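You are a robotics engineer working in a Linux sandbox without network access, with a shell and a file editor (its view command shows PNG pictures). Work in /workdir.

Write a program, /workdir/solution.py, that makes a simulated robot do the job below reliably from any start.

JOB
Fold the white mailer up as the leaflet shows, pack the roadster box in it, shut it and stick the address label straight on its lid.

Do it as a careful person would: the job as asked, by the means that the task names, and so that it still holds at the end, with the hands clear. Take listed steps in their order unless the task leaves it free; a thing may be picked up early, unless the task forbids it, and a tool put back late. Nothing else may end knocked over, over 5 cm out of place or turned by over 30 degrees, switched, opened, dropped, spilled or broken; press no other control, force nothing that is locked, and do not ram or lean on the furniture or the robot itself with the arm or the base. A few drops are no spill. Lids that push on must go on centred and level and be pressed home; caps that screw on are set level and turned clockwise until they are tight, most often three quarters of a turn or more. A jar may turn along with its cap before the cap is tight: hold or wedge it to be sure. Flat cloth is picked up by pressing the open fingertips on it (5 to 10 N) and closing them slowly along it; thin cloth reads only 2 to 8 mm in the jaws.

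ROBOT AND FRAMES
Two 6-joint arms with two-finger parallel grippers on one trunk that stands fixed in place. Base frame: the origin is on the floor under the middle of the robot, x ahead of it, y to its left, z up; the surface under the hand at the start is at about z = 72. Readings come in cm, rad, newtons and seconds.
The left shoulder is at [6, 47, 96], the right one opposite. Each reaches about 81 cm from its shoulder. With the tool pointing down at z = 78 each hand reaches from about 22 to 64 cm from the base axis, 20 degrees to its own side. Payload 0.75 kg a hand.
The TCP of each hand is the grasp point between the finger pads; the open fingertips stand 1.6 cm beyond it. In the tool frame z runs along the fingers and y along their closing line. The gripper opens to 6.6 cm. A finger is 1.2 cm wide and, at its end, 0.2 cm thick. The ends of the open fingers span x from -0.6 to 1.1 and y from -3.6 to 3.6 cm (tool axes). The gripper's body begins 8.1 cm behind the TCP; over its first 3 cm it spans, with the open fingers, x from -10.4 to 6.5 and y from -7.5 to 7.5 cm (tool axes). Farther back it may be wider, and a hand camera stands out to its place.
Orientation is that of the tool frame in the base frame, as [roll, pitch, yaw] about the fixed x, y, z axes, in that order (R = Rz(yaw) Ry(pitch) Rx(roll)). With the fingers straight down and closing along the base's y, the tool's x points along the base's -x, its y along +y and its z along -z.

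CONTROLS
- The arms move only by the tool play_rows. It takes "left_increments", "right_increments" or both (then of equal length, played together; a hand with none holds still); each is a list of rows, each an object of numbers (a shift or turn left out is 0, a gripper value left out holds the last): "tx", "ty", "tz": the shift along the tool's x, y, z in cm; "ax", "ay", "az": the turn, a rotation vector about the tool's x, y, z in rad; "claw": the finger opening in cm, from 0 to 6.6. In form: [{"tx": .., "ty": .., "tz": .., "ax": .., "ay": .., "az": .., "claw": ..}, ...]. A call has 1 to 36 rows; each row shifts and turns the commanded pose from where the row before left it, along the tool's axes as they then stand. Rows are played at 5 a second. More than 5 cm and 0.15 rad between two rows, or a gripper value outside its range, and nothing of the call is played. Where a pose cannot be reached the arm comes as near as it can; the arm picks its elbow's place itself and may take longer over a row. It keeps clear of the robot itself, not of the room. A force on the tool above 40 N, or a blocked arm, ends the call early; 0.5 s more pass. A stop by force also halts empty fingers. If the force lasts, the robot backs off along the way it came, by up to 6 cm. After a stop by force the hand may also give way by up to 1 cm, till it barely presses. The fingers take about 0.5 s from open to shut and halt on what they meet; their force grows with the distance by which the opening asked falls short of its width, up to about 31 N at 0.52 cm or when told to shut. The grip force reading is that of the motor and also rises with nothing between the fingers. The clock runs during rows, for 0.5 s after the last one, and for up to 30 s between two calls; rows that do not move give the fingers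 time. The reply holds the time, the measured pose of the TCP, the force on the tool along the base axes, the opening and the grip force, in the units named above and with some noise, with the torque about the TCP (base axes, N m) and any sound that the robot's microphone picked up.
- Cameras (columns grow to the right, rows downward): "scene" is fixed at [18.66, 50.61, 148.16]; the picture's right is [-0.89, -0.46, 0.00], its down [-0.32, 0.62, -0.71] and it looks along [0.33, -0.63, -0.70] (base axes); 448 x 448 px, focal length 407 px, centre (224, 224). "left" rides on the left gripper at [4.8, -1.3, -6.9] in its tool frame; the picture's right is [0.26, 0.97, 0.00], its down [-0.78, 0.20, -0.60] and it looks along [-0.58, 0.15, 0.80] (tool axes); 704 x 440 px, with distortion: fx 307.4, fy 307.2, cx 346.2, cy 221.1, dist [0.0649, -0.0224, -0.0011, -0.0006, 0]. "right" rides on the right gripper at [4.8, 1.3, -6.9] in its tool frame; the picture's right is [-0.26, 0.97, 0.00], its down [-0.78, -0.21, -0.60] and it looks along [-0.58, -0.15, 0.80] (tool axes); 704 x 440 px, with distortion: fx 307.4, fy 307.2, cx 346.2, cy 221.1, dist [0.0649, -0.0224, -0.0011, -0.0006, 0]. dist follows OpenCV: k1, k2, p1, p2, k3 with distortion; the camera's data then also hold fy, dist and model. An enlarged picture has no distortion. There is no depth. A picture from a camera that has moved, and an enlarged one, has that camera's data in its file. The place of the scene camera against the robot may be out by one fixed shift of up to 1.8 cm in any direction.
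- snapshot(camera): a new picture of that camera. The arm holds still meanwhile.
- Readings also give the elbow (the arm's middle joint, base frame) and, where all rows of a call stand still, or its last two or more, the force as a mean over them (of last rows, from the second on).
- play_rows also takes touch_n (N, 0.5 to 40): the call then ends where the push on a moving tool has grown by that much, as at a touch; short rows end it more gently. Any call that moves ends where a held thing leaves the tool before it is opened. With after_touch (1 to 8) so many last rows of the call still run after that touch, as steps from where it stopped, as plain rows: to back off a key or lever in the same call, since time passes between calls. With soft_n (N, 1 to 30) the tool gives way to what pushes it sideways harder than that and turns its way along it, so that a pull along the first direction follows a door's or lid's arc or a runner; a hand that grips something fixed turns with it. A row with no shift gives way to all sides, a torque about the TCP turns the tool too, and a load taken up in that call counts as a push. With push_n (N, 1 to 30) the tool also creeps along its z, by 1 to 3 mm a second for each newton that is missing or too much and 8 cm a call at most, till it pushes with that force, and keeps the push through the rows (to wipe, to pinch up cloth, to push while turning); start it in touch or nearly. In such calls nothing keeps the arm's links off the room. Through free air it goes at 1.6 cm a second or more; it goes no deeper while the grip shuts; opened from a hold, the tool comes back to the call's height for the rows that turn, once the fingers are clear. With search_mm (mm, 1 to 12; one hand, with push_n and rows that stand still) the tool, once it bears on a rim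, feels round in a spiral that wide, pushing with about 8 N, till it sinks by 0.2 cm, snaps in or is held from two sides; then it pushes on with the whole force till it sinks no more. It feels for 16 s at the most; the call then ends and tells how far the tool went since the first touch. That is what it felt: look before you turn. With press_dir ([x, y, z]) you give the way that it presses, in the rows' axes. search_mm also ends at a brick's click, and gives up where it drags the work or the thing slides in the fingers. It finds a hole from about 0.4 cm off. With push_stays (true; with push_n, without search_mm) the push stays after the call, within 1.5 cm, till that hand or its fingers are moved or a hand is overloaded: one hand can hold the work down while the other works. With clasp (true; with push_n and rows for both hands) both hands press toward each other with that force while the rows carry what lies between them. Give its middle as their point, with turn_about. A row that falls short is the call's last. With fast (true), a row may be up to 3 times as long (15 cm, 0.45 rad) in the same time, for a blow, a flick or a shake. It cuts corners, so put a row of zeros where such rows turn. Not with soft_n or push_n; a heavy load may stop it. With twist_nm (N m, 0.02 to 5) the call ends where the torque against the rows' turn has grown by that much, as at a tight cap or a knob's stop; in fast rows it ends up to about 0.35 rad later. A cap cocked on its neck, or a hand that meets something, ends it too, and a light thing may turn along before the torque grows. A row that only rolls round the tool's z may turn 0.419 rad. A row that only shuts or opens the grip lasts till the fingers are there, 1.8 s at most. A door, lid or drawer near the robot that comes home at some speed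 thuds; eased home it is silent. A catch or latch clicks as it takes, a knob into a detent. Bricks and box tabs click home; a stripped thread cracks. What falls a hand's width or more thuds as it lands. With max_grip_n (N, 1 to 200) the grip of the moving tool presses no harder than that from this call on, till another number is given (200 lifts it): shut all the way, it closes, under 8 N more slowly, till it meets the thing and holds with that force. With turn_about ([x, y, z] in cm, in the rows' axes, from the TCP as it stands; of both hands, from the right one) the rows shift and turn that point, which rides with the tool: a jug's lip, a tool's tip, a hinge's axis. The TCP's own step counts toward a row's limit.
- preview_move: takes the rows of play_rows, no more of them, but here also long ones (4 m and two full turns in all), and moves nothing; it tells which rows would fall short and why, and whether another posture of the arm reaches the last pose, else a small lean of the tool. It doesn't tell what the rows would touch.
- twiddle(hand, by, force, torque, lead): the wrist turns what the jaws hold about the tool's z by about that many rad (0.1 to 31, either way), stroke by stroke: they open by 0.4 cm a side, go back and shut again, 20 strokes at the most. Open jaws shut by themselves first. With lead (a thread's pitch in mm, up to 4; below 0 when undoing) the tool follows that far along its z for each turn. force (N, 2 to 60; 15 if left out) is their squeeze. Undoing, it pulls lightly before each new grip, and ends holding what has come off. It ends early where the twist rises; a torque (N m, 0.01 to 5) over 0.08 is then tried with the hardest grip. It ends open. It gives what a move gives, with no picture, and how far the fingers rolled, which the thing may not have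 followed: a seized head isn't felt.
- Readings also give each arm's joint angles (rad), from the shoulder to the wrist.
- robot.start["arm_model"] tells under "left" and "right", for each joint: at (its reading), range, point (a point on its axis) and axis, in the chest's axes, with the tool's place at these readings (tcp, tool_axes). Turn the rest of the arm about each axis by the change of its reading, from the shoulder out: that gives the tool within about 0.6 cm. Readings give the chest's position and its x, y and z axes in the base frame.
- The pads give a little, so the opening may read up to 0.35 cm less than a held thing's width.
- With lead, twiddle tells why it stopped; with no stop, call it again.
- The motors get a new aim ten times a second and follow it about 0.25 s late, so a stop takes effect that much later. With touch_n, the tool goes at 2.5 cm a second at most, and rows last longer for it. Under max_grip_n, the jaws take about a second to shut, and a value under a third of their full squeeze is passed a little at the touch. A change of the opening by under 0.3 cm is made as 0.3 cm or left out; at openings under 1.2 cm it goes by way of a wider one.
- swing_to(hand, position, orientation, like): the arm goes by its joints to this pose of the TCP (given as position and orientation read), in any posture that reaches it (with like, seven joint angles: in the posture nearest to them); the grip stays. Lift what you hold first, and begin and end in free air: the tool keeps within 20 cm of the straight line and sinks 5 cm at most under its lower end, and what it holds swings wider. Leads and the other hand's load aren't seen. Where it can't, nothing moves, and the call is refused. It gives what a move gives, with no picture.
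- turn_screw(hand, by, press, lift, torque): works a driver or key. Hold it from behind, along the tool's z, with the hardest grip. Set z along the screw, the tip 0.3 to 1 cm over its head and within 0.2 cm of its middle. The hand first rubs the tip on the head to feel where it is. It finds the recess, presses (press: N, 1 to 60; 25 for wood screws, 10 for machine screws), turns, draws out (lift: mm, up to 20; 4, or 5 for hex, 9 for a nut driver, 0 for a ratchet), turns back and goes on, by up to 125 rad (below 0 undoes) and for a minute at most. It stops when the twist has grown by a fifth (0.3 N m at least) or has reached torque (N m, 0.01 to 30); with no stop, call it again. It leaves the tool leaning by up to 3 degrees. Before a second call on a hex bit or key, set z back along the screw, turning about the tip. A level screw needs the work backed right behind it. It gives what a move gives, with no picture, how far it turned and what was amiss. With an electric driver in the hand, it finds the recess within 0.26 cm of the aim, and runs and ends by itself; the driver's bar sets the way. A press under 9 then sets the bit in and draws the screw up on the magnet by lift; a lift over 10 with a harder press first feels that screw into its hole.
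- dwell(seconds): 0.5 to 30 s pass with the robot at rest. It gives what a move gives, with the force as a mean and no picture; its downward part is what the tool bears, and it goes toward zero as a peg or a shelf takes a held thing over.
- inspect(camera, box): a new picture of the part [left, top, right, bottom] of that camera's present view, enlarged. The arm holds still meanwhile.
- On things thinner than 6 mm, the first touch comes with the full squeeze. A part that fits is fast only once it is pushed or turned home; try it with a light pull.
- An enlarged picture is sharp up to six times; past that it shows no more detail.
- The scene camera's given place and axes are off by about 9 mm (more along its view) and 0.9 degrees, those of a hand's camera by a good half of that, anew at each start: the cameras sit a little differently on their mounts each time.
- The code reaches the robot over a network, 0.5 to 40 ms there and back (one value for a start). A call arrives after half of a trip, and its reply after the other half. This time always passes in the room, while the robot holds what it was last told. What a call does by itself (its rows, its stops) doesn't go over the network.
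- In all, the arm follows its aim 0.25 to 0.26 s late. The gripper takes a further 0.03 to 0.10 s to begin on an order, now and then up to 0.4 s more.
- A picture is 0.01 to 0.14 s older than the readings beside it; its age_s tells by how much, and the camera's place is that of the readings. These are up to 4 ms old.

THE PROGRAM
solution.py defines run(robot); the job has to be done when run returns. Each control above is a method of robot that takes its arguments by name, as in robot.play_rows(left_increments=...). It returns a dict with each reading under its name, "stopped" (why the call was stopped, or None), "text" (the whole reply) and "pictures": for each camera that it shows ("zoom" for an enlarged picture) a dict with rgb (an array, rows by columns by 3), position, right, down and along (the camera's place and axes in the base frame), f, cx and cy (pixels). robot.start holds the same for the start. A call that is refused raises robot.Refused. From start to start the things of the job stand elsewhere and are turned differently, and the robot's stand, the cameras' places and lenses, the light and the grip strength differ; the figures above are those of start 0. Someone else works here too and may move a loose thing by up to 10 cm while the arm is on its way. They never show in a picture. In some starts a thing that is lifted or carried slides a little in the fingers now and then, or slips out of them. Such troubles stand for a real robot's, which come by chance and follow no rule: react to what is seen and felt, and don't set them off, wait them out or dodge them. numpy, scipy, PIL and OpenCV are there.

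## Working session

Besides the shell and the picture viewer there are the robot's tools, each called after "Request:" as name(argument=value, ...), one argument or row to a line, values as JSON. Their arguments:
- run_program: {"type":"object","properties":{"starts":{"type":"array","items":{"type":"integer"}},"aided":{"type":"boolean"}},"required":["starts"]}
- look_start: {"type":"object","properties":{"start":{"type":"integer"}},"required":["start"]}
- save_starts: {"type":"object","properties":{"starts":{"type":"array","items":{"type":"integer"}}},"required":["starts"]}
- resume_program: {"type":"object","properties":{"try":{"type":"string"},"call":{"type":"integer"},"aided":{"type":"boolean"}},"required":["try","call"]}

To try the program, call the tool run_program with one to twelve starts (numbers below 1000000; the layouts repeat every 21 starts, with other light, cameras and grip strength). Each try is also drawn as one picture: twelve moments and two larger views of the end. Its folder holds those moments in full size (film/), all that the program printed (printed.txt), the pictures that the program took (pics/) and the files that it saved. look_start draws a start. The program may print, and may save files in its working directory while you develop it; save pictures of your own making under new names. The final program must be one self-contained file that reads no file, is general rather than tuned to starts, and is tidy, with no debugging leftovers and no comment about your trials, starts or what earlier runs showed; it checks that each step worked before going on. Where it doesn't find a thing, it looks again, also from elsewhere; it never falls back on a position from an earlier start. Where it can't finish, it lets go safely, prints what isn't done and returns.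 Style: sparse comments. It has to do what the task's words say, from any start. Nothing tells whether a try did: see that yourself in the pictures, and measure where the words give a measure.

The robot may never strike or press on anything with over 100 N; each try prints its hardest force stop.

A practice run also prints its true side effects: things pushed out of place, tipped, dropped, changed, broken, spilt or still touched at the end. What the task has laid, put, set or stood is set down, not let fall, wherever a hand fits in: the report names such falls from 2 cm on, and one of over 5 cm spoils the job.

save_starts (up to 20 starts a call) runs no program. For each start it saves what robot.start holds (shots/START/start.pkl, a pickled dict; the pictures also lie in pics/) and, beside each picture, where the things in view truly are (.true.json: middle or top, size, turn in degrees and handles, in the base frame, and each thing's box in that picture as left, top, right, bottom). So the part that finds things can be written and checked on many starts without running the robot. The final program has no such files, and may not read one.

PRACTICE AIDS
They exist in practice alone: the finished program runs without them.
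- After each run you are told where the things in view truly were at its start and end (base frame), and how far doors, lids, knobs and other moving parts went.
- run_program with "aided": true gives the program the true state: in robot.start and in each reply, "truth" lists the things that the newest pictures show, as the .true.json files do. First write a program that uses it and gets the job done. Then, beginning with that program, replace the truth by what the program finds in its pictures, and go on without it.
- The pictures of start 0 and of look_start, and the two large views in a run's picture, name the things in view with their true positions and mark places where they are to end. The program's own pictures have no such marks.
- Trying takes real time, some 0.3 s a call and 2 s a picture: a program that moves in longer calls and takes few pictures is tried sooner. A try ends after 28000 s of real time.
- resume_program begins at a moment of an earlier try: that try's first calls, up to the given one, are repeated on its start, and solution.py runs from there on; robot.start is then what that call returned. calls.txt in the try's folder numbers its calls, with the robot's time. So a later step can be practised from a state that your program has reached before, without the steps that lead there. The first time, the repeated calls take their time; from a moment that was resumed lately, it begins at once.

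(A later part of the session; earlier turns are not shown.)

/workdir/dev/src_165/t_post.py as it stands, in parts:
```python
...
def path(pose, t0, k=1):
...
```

```bash
cd /workdir; cmp solution.py runs/173_start131/solution.py && echo same; python3 - <<'E'
import cv2,numpy as np,glob,os
def gaudy(i):
    b,g,r=cv2.split(i.astype(float)+2); return ((b<.33*r)&(r>120)).sum()
tiles=[]
for k in [109]+list(range(121,132)):
    ps=sorted(glob.glob(f'runs/173_start{k}/pics/*_left.png')+glob.glob(f'runs/173_start{k}/pics/*_right.png'),key=lambda p:int(os.path.basename(p).split('_')[0]))
    last_right=[p for p in ps if p.endswith('right.png')]
    cand=[p for p in ps if ((lambda i:(((i[...,0].astype(float)>1.6*i[...,2]+10)&(i[...,1]<.8*i[...,0])).sum()>60 and ((i[...,2].astype(float)>2.2*i[...,1])&(i[...,2]>90)).sum()>60 and gaudy(i)>60))(cv2.imread(p))) and p.endswith('left.png')]
    pair=[]
    for p in (cand[-1],ps[-1]):
        i=cv2.resize(cv2.imread(p)[:330,130:570],(300,225),interpolation=cv2.INTER_AREA); cv2.putText(i,f'{k} {os.path.basename(p)[:-4]}',(4,16),0,.5,(0,255,255),2); pair.append(i)
    tiles.append(np.hstack(pair))
cv2.imwrite('v/a.png',np.vstack([np.hstack(tiles[i:i+3]) for i in range(0,12,3)]))
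E
```

```text
same
```

View /workdir/v/a.png

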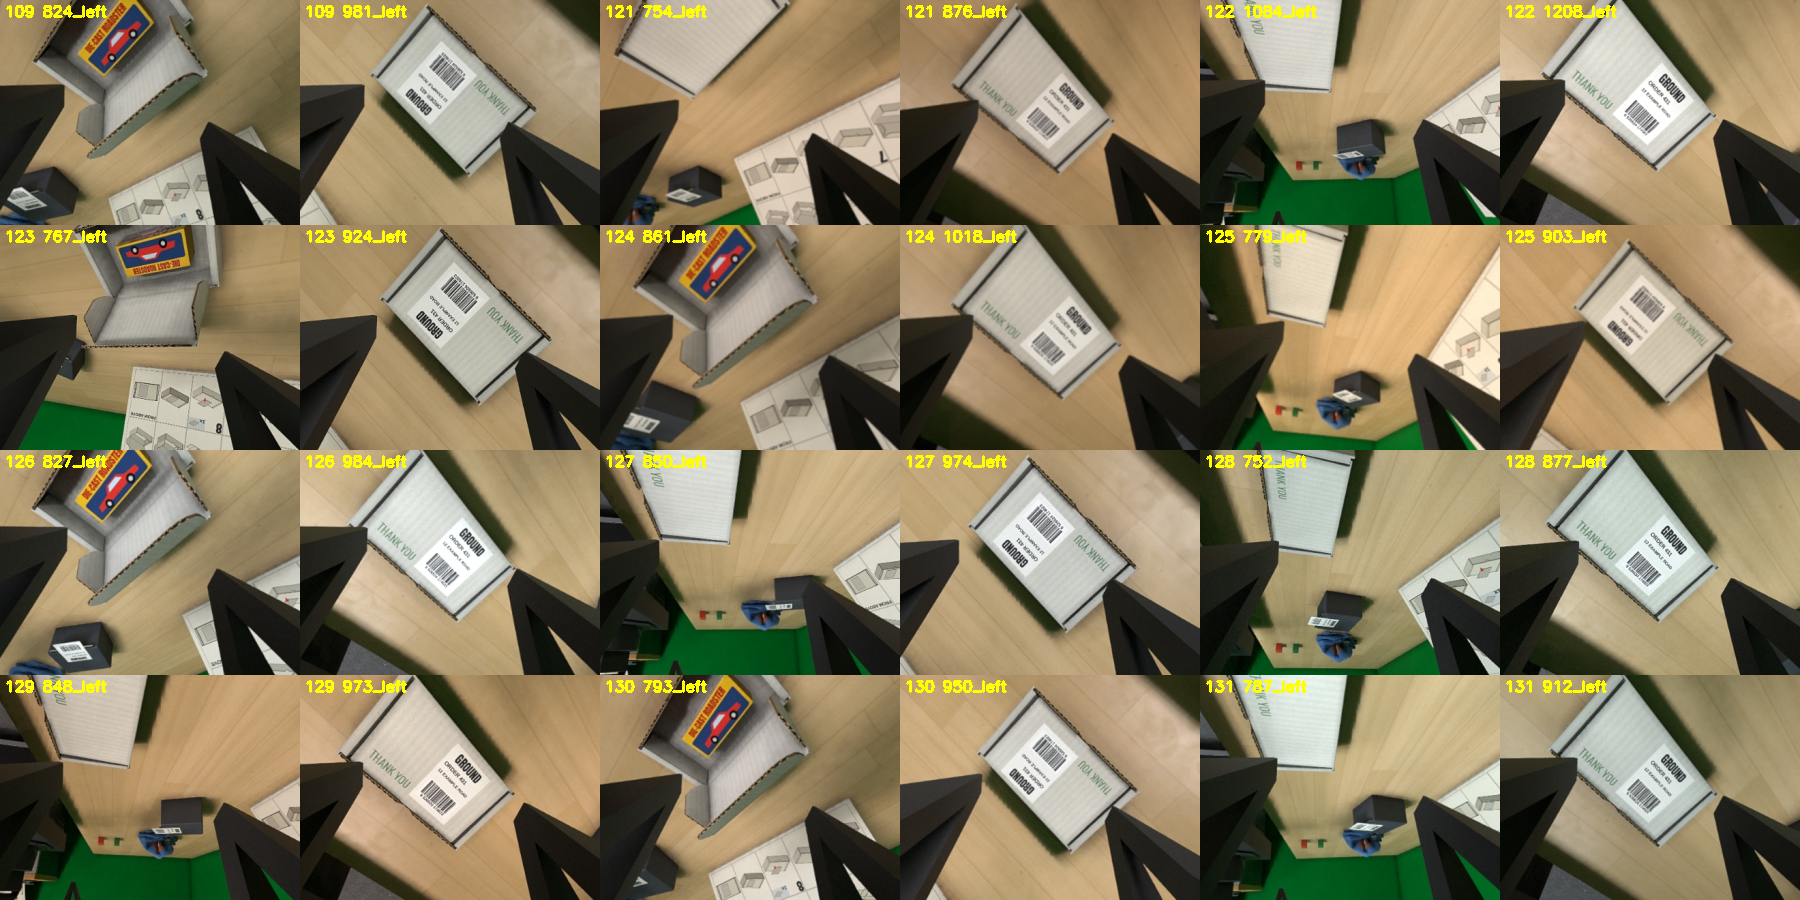

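View /workdir/runs/173_start122/film.png

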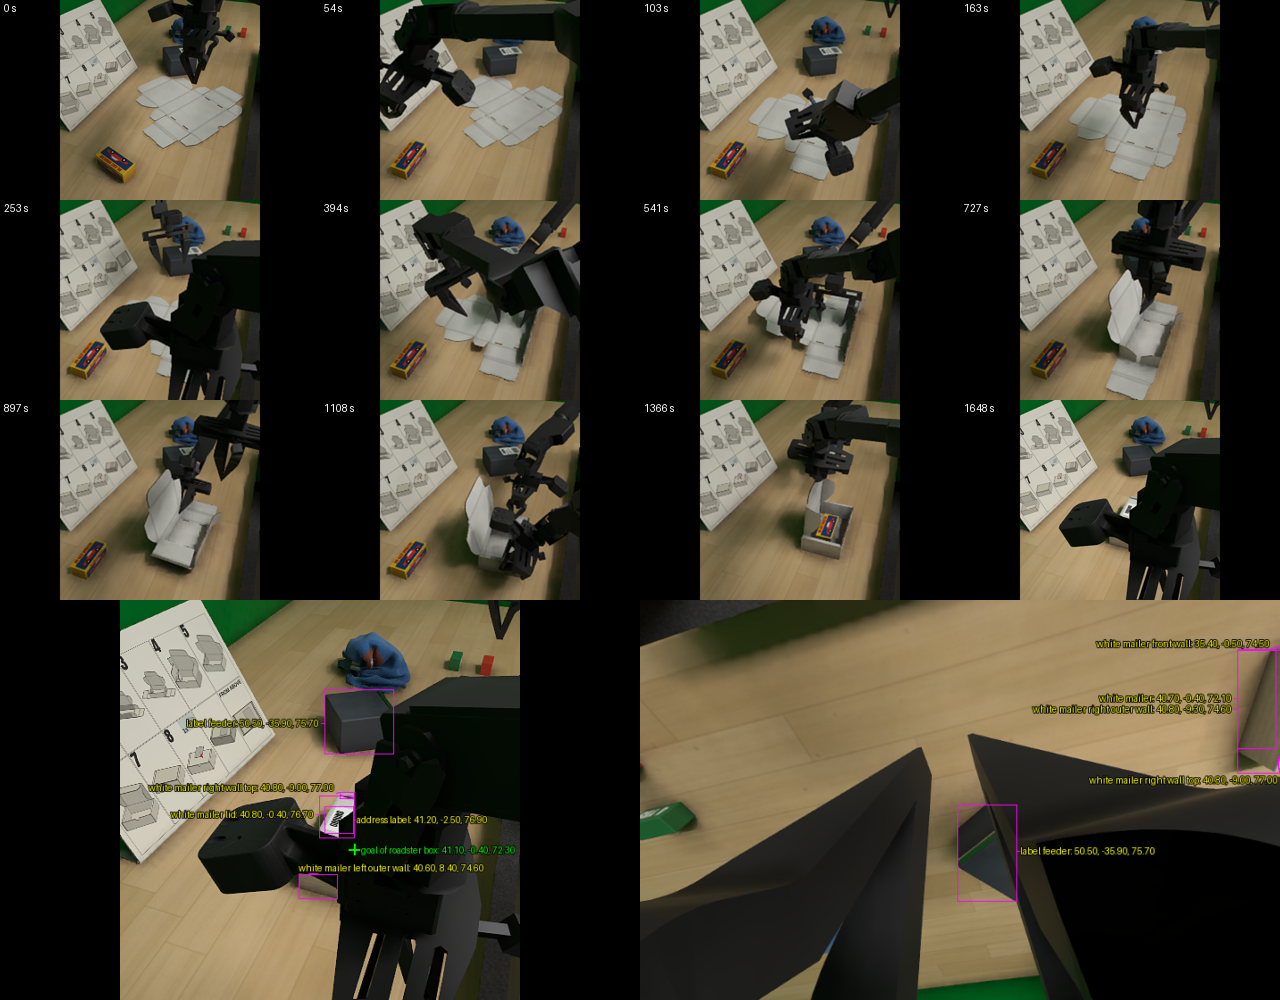

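```bash
cd /workdir; python3 - <<'E'
import cv2,numpy as np,glob,os
tiles=[]
for k in (121,125,127,128,129,131):
    n=lambda p:int(os.path.basename(p).split('_')[0])
    ps=sorted(glob.glob(f'runs/173_start{k}/pics/*_left.png'),key=n); p=min(ps,key=lambda p:abs(n(ps[-1])-157-n(p)))
    i=cv2.resize(cv2.imread(p),(480,300),interpolation=cv2.INTER_AREA); cv2.putText(i,f'{k} {n(p)}',(4,18),0,.6,(0,255,255),2); tiles.append(i)
cv2.imwrite('v/a.png',np.vstack([np.hstack(tiles[:3]),np.hstack(tiles[3:])]))
E
grep -n -i "trial\|start [0-9]\|debug\|truth\|pickle\|imwrite\|TODO" solution.py; tail -22 solution.py
```

```text
    ("lay the blank out", Job.lay_out),
    ("raise the front wall", Job.front_wall),
    ("raise the back wall", Job.back_wall),
    ("lock the left side", Job.left_side),
    ("lock the right side", Job.right_side),
    ("pack the box", Job.pack),
    ("fold the left wing", Job.left_wing),
    ("fold the right wing", Job.right_wing),
    ("shut the lid", Job.shut),
    ("move the parcel within reach", Job.to_desk),
    ("stick the label on", Job.stick),
    ("press the label down straight", Job.smooth)
]


def run(robot):
    job = Job(robot)
    for done, (_, step) in enumerate(STEPS):
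        if not job.attempt(step):
            job.give_up()
            print("Not done:", "; ".join((name for name, _ in STEPS[done:])))
            return
```

View /workdir/v/a.png

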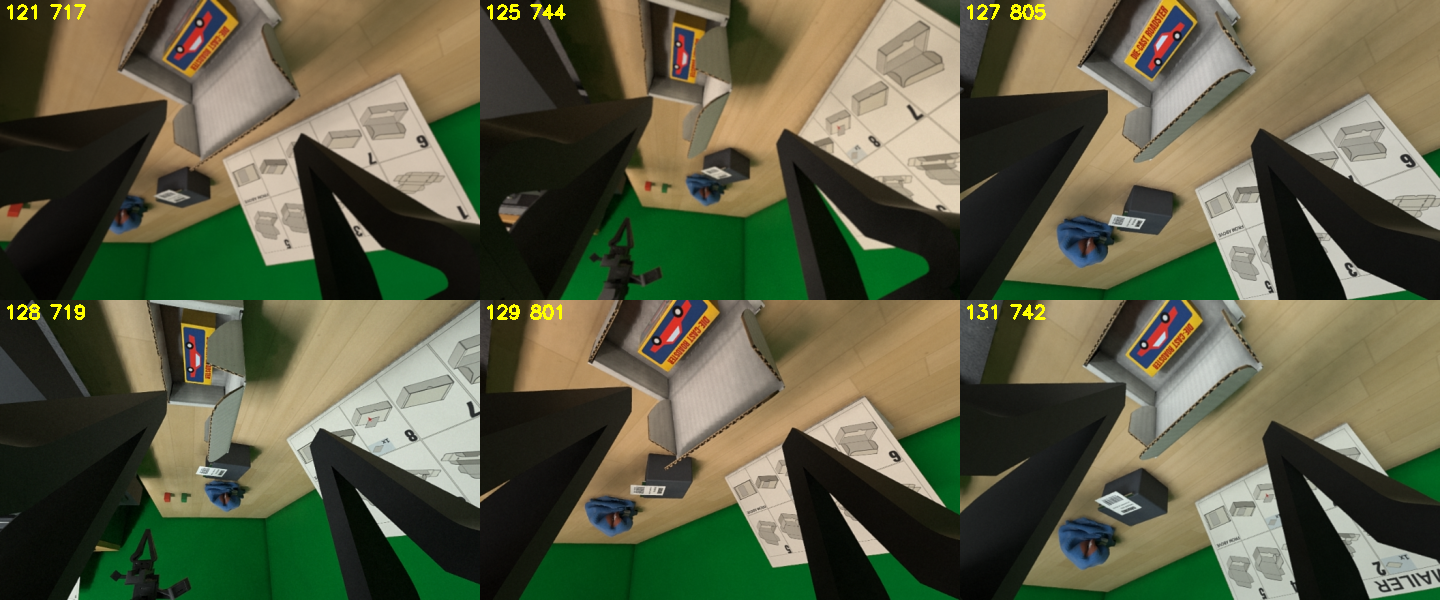

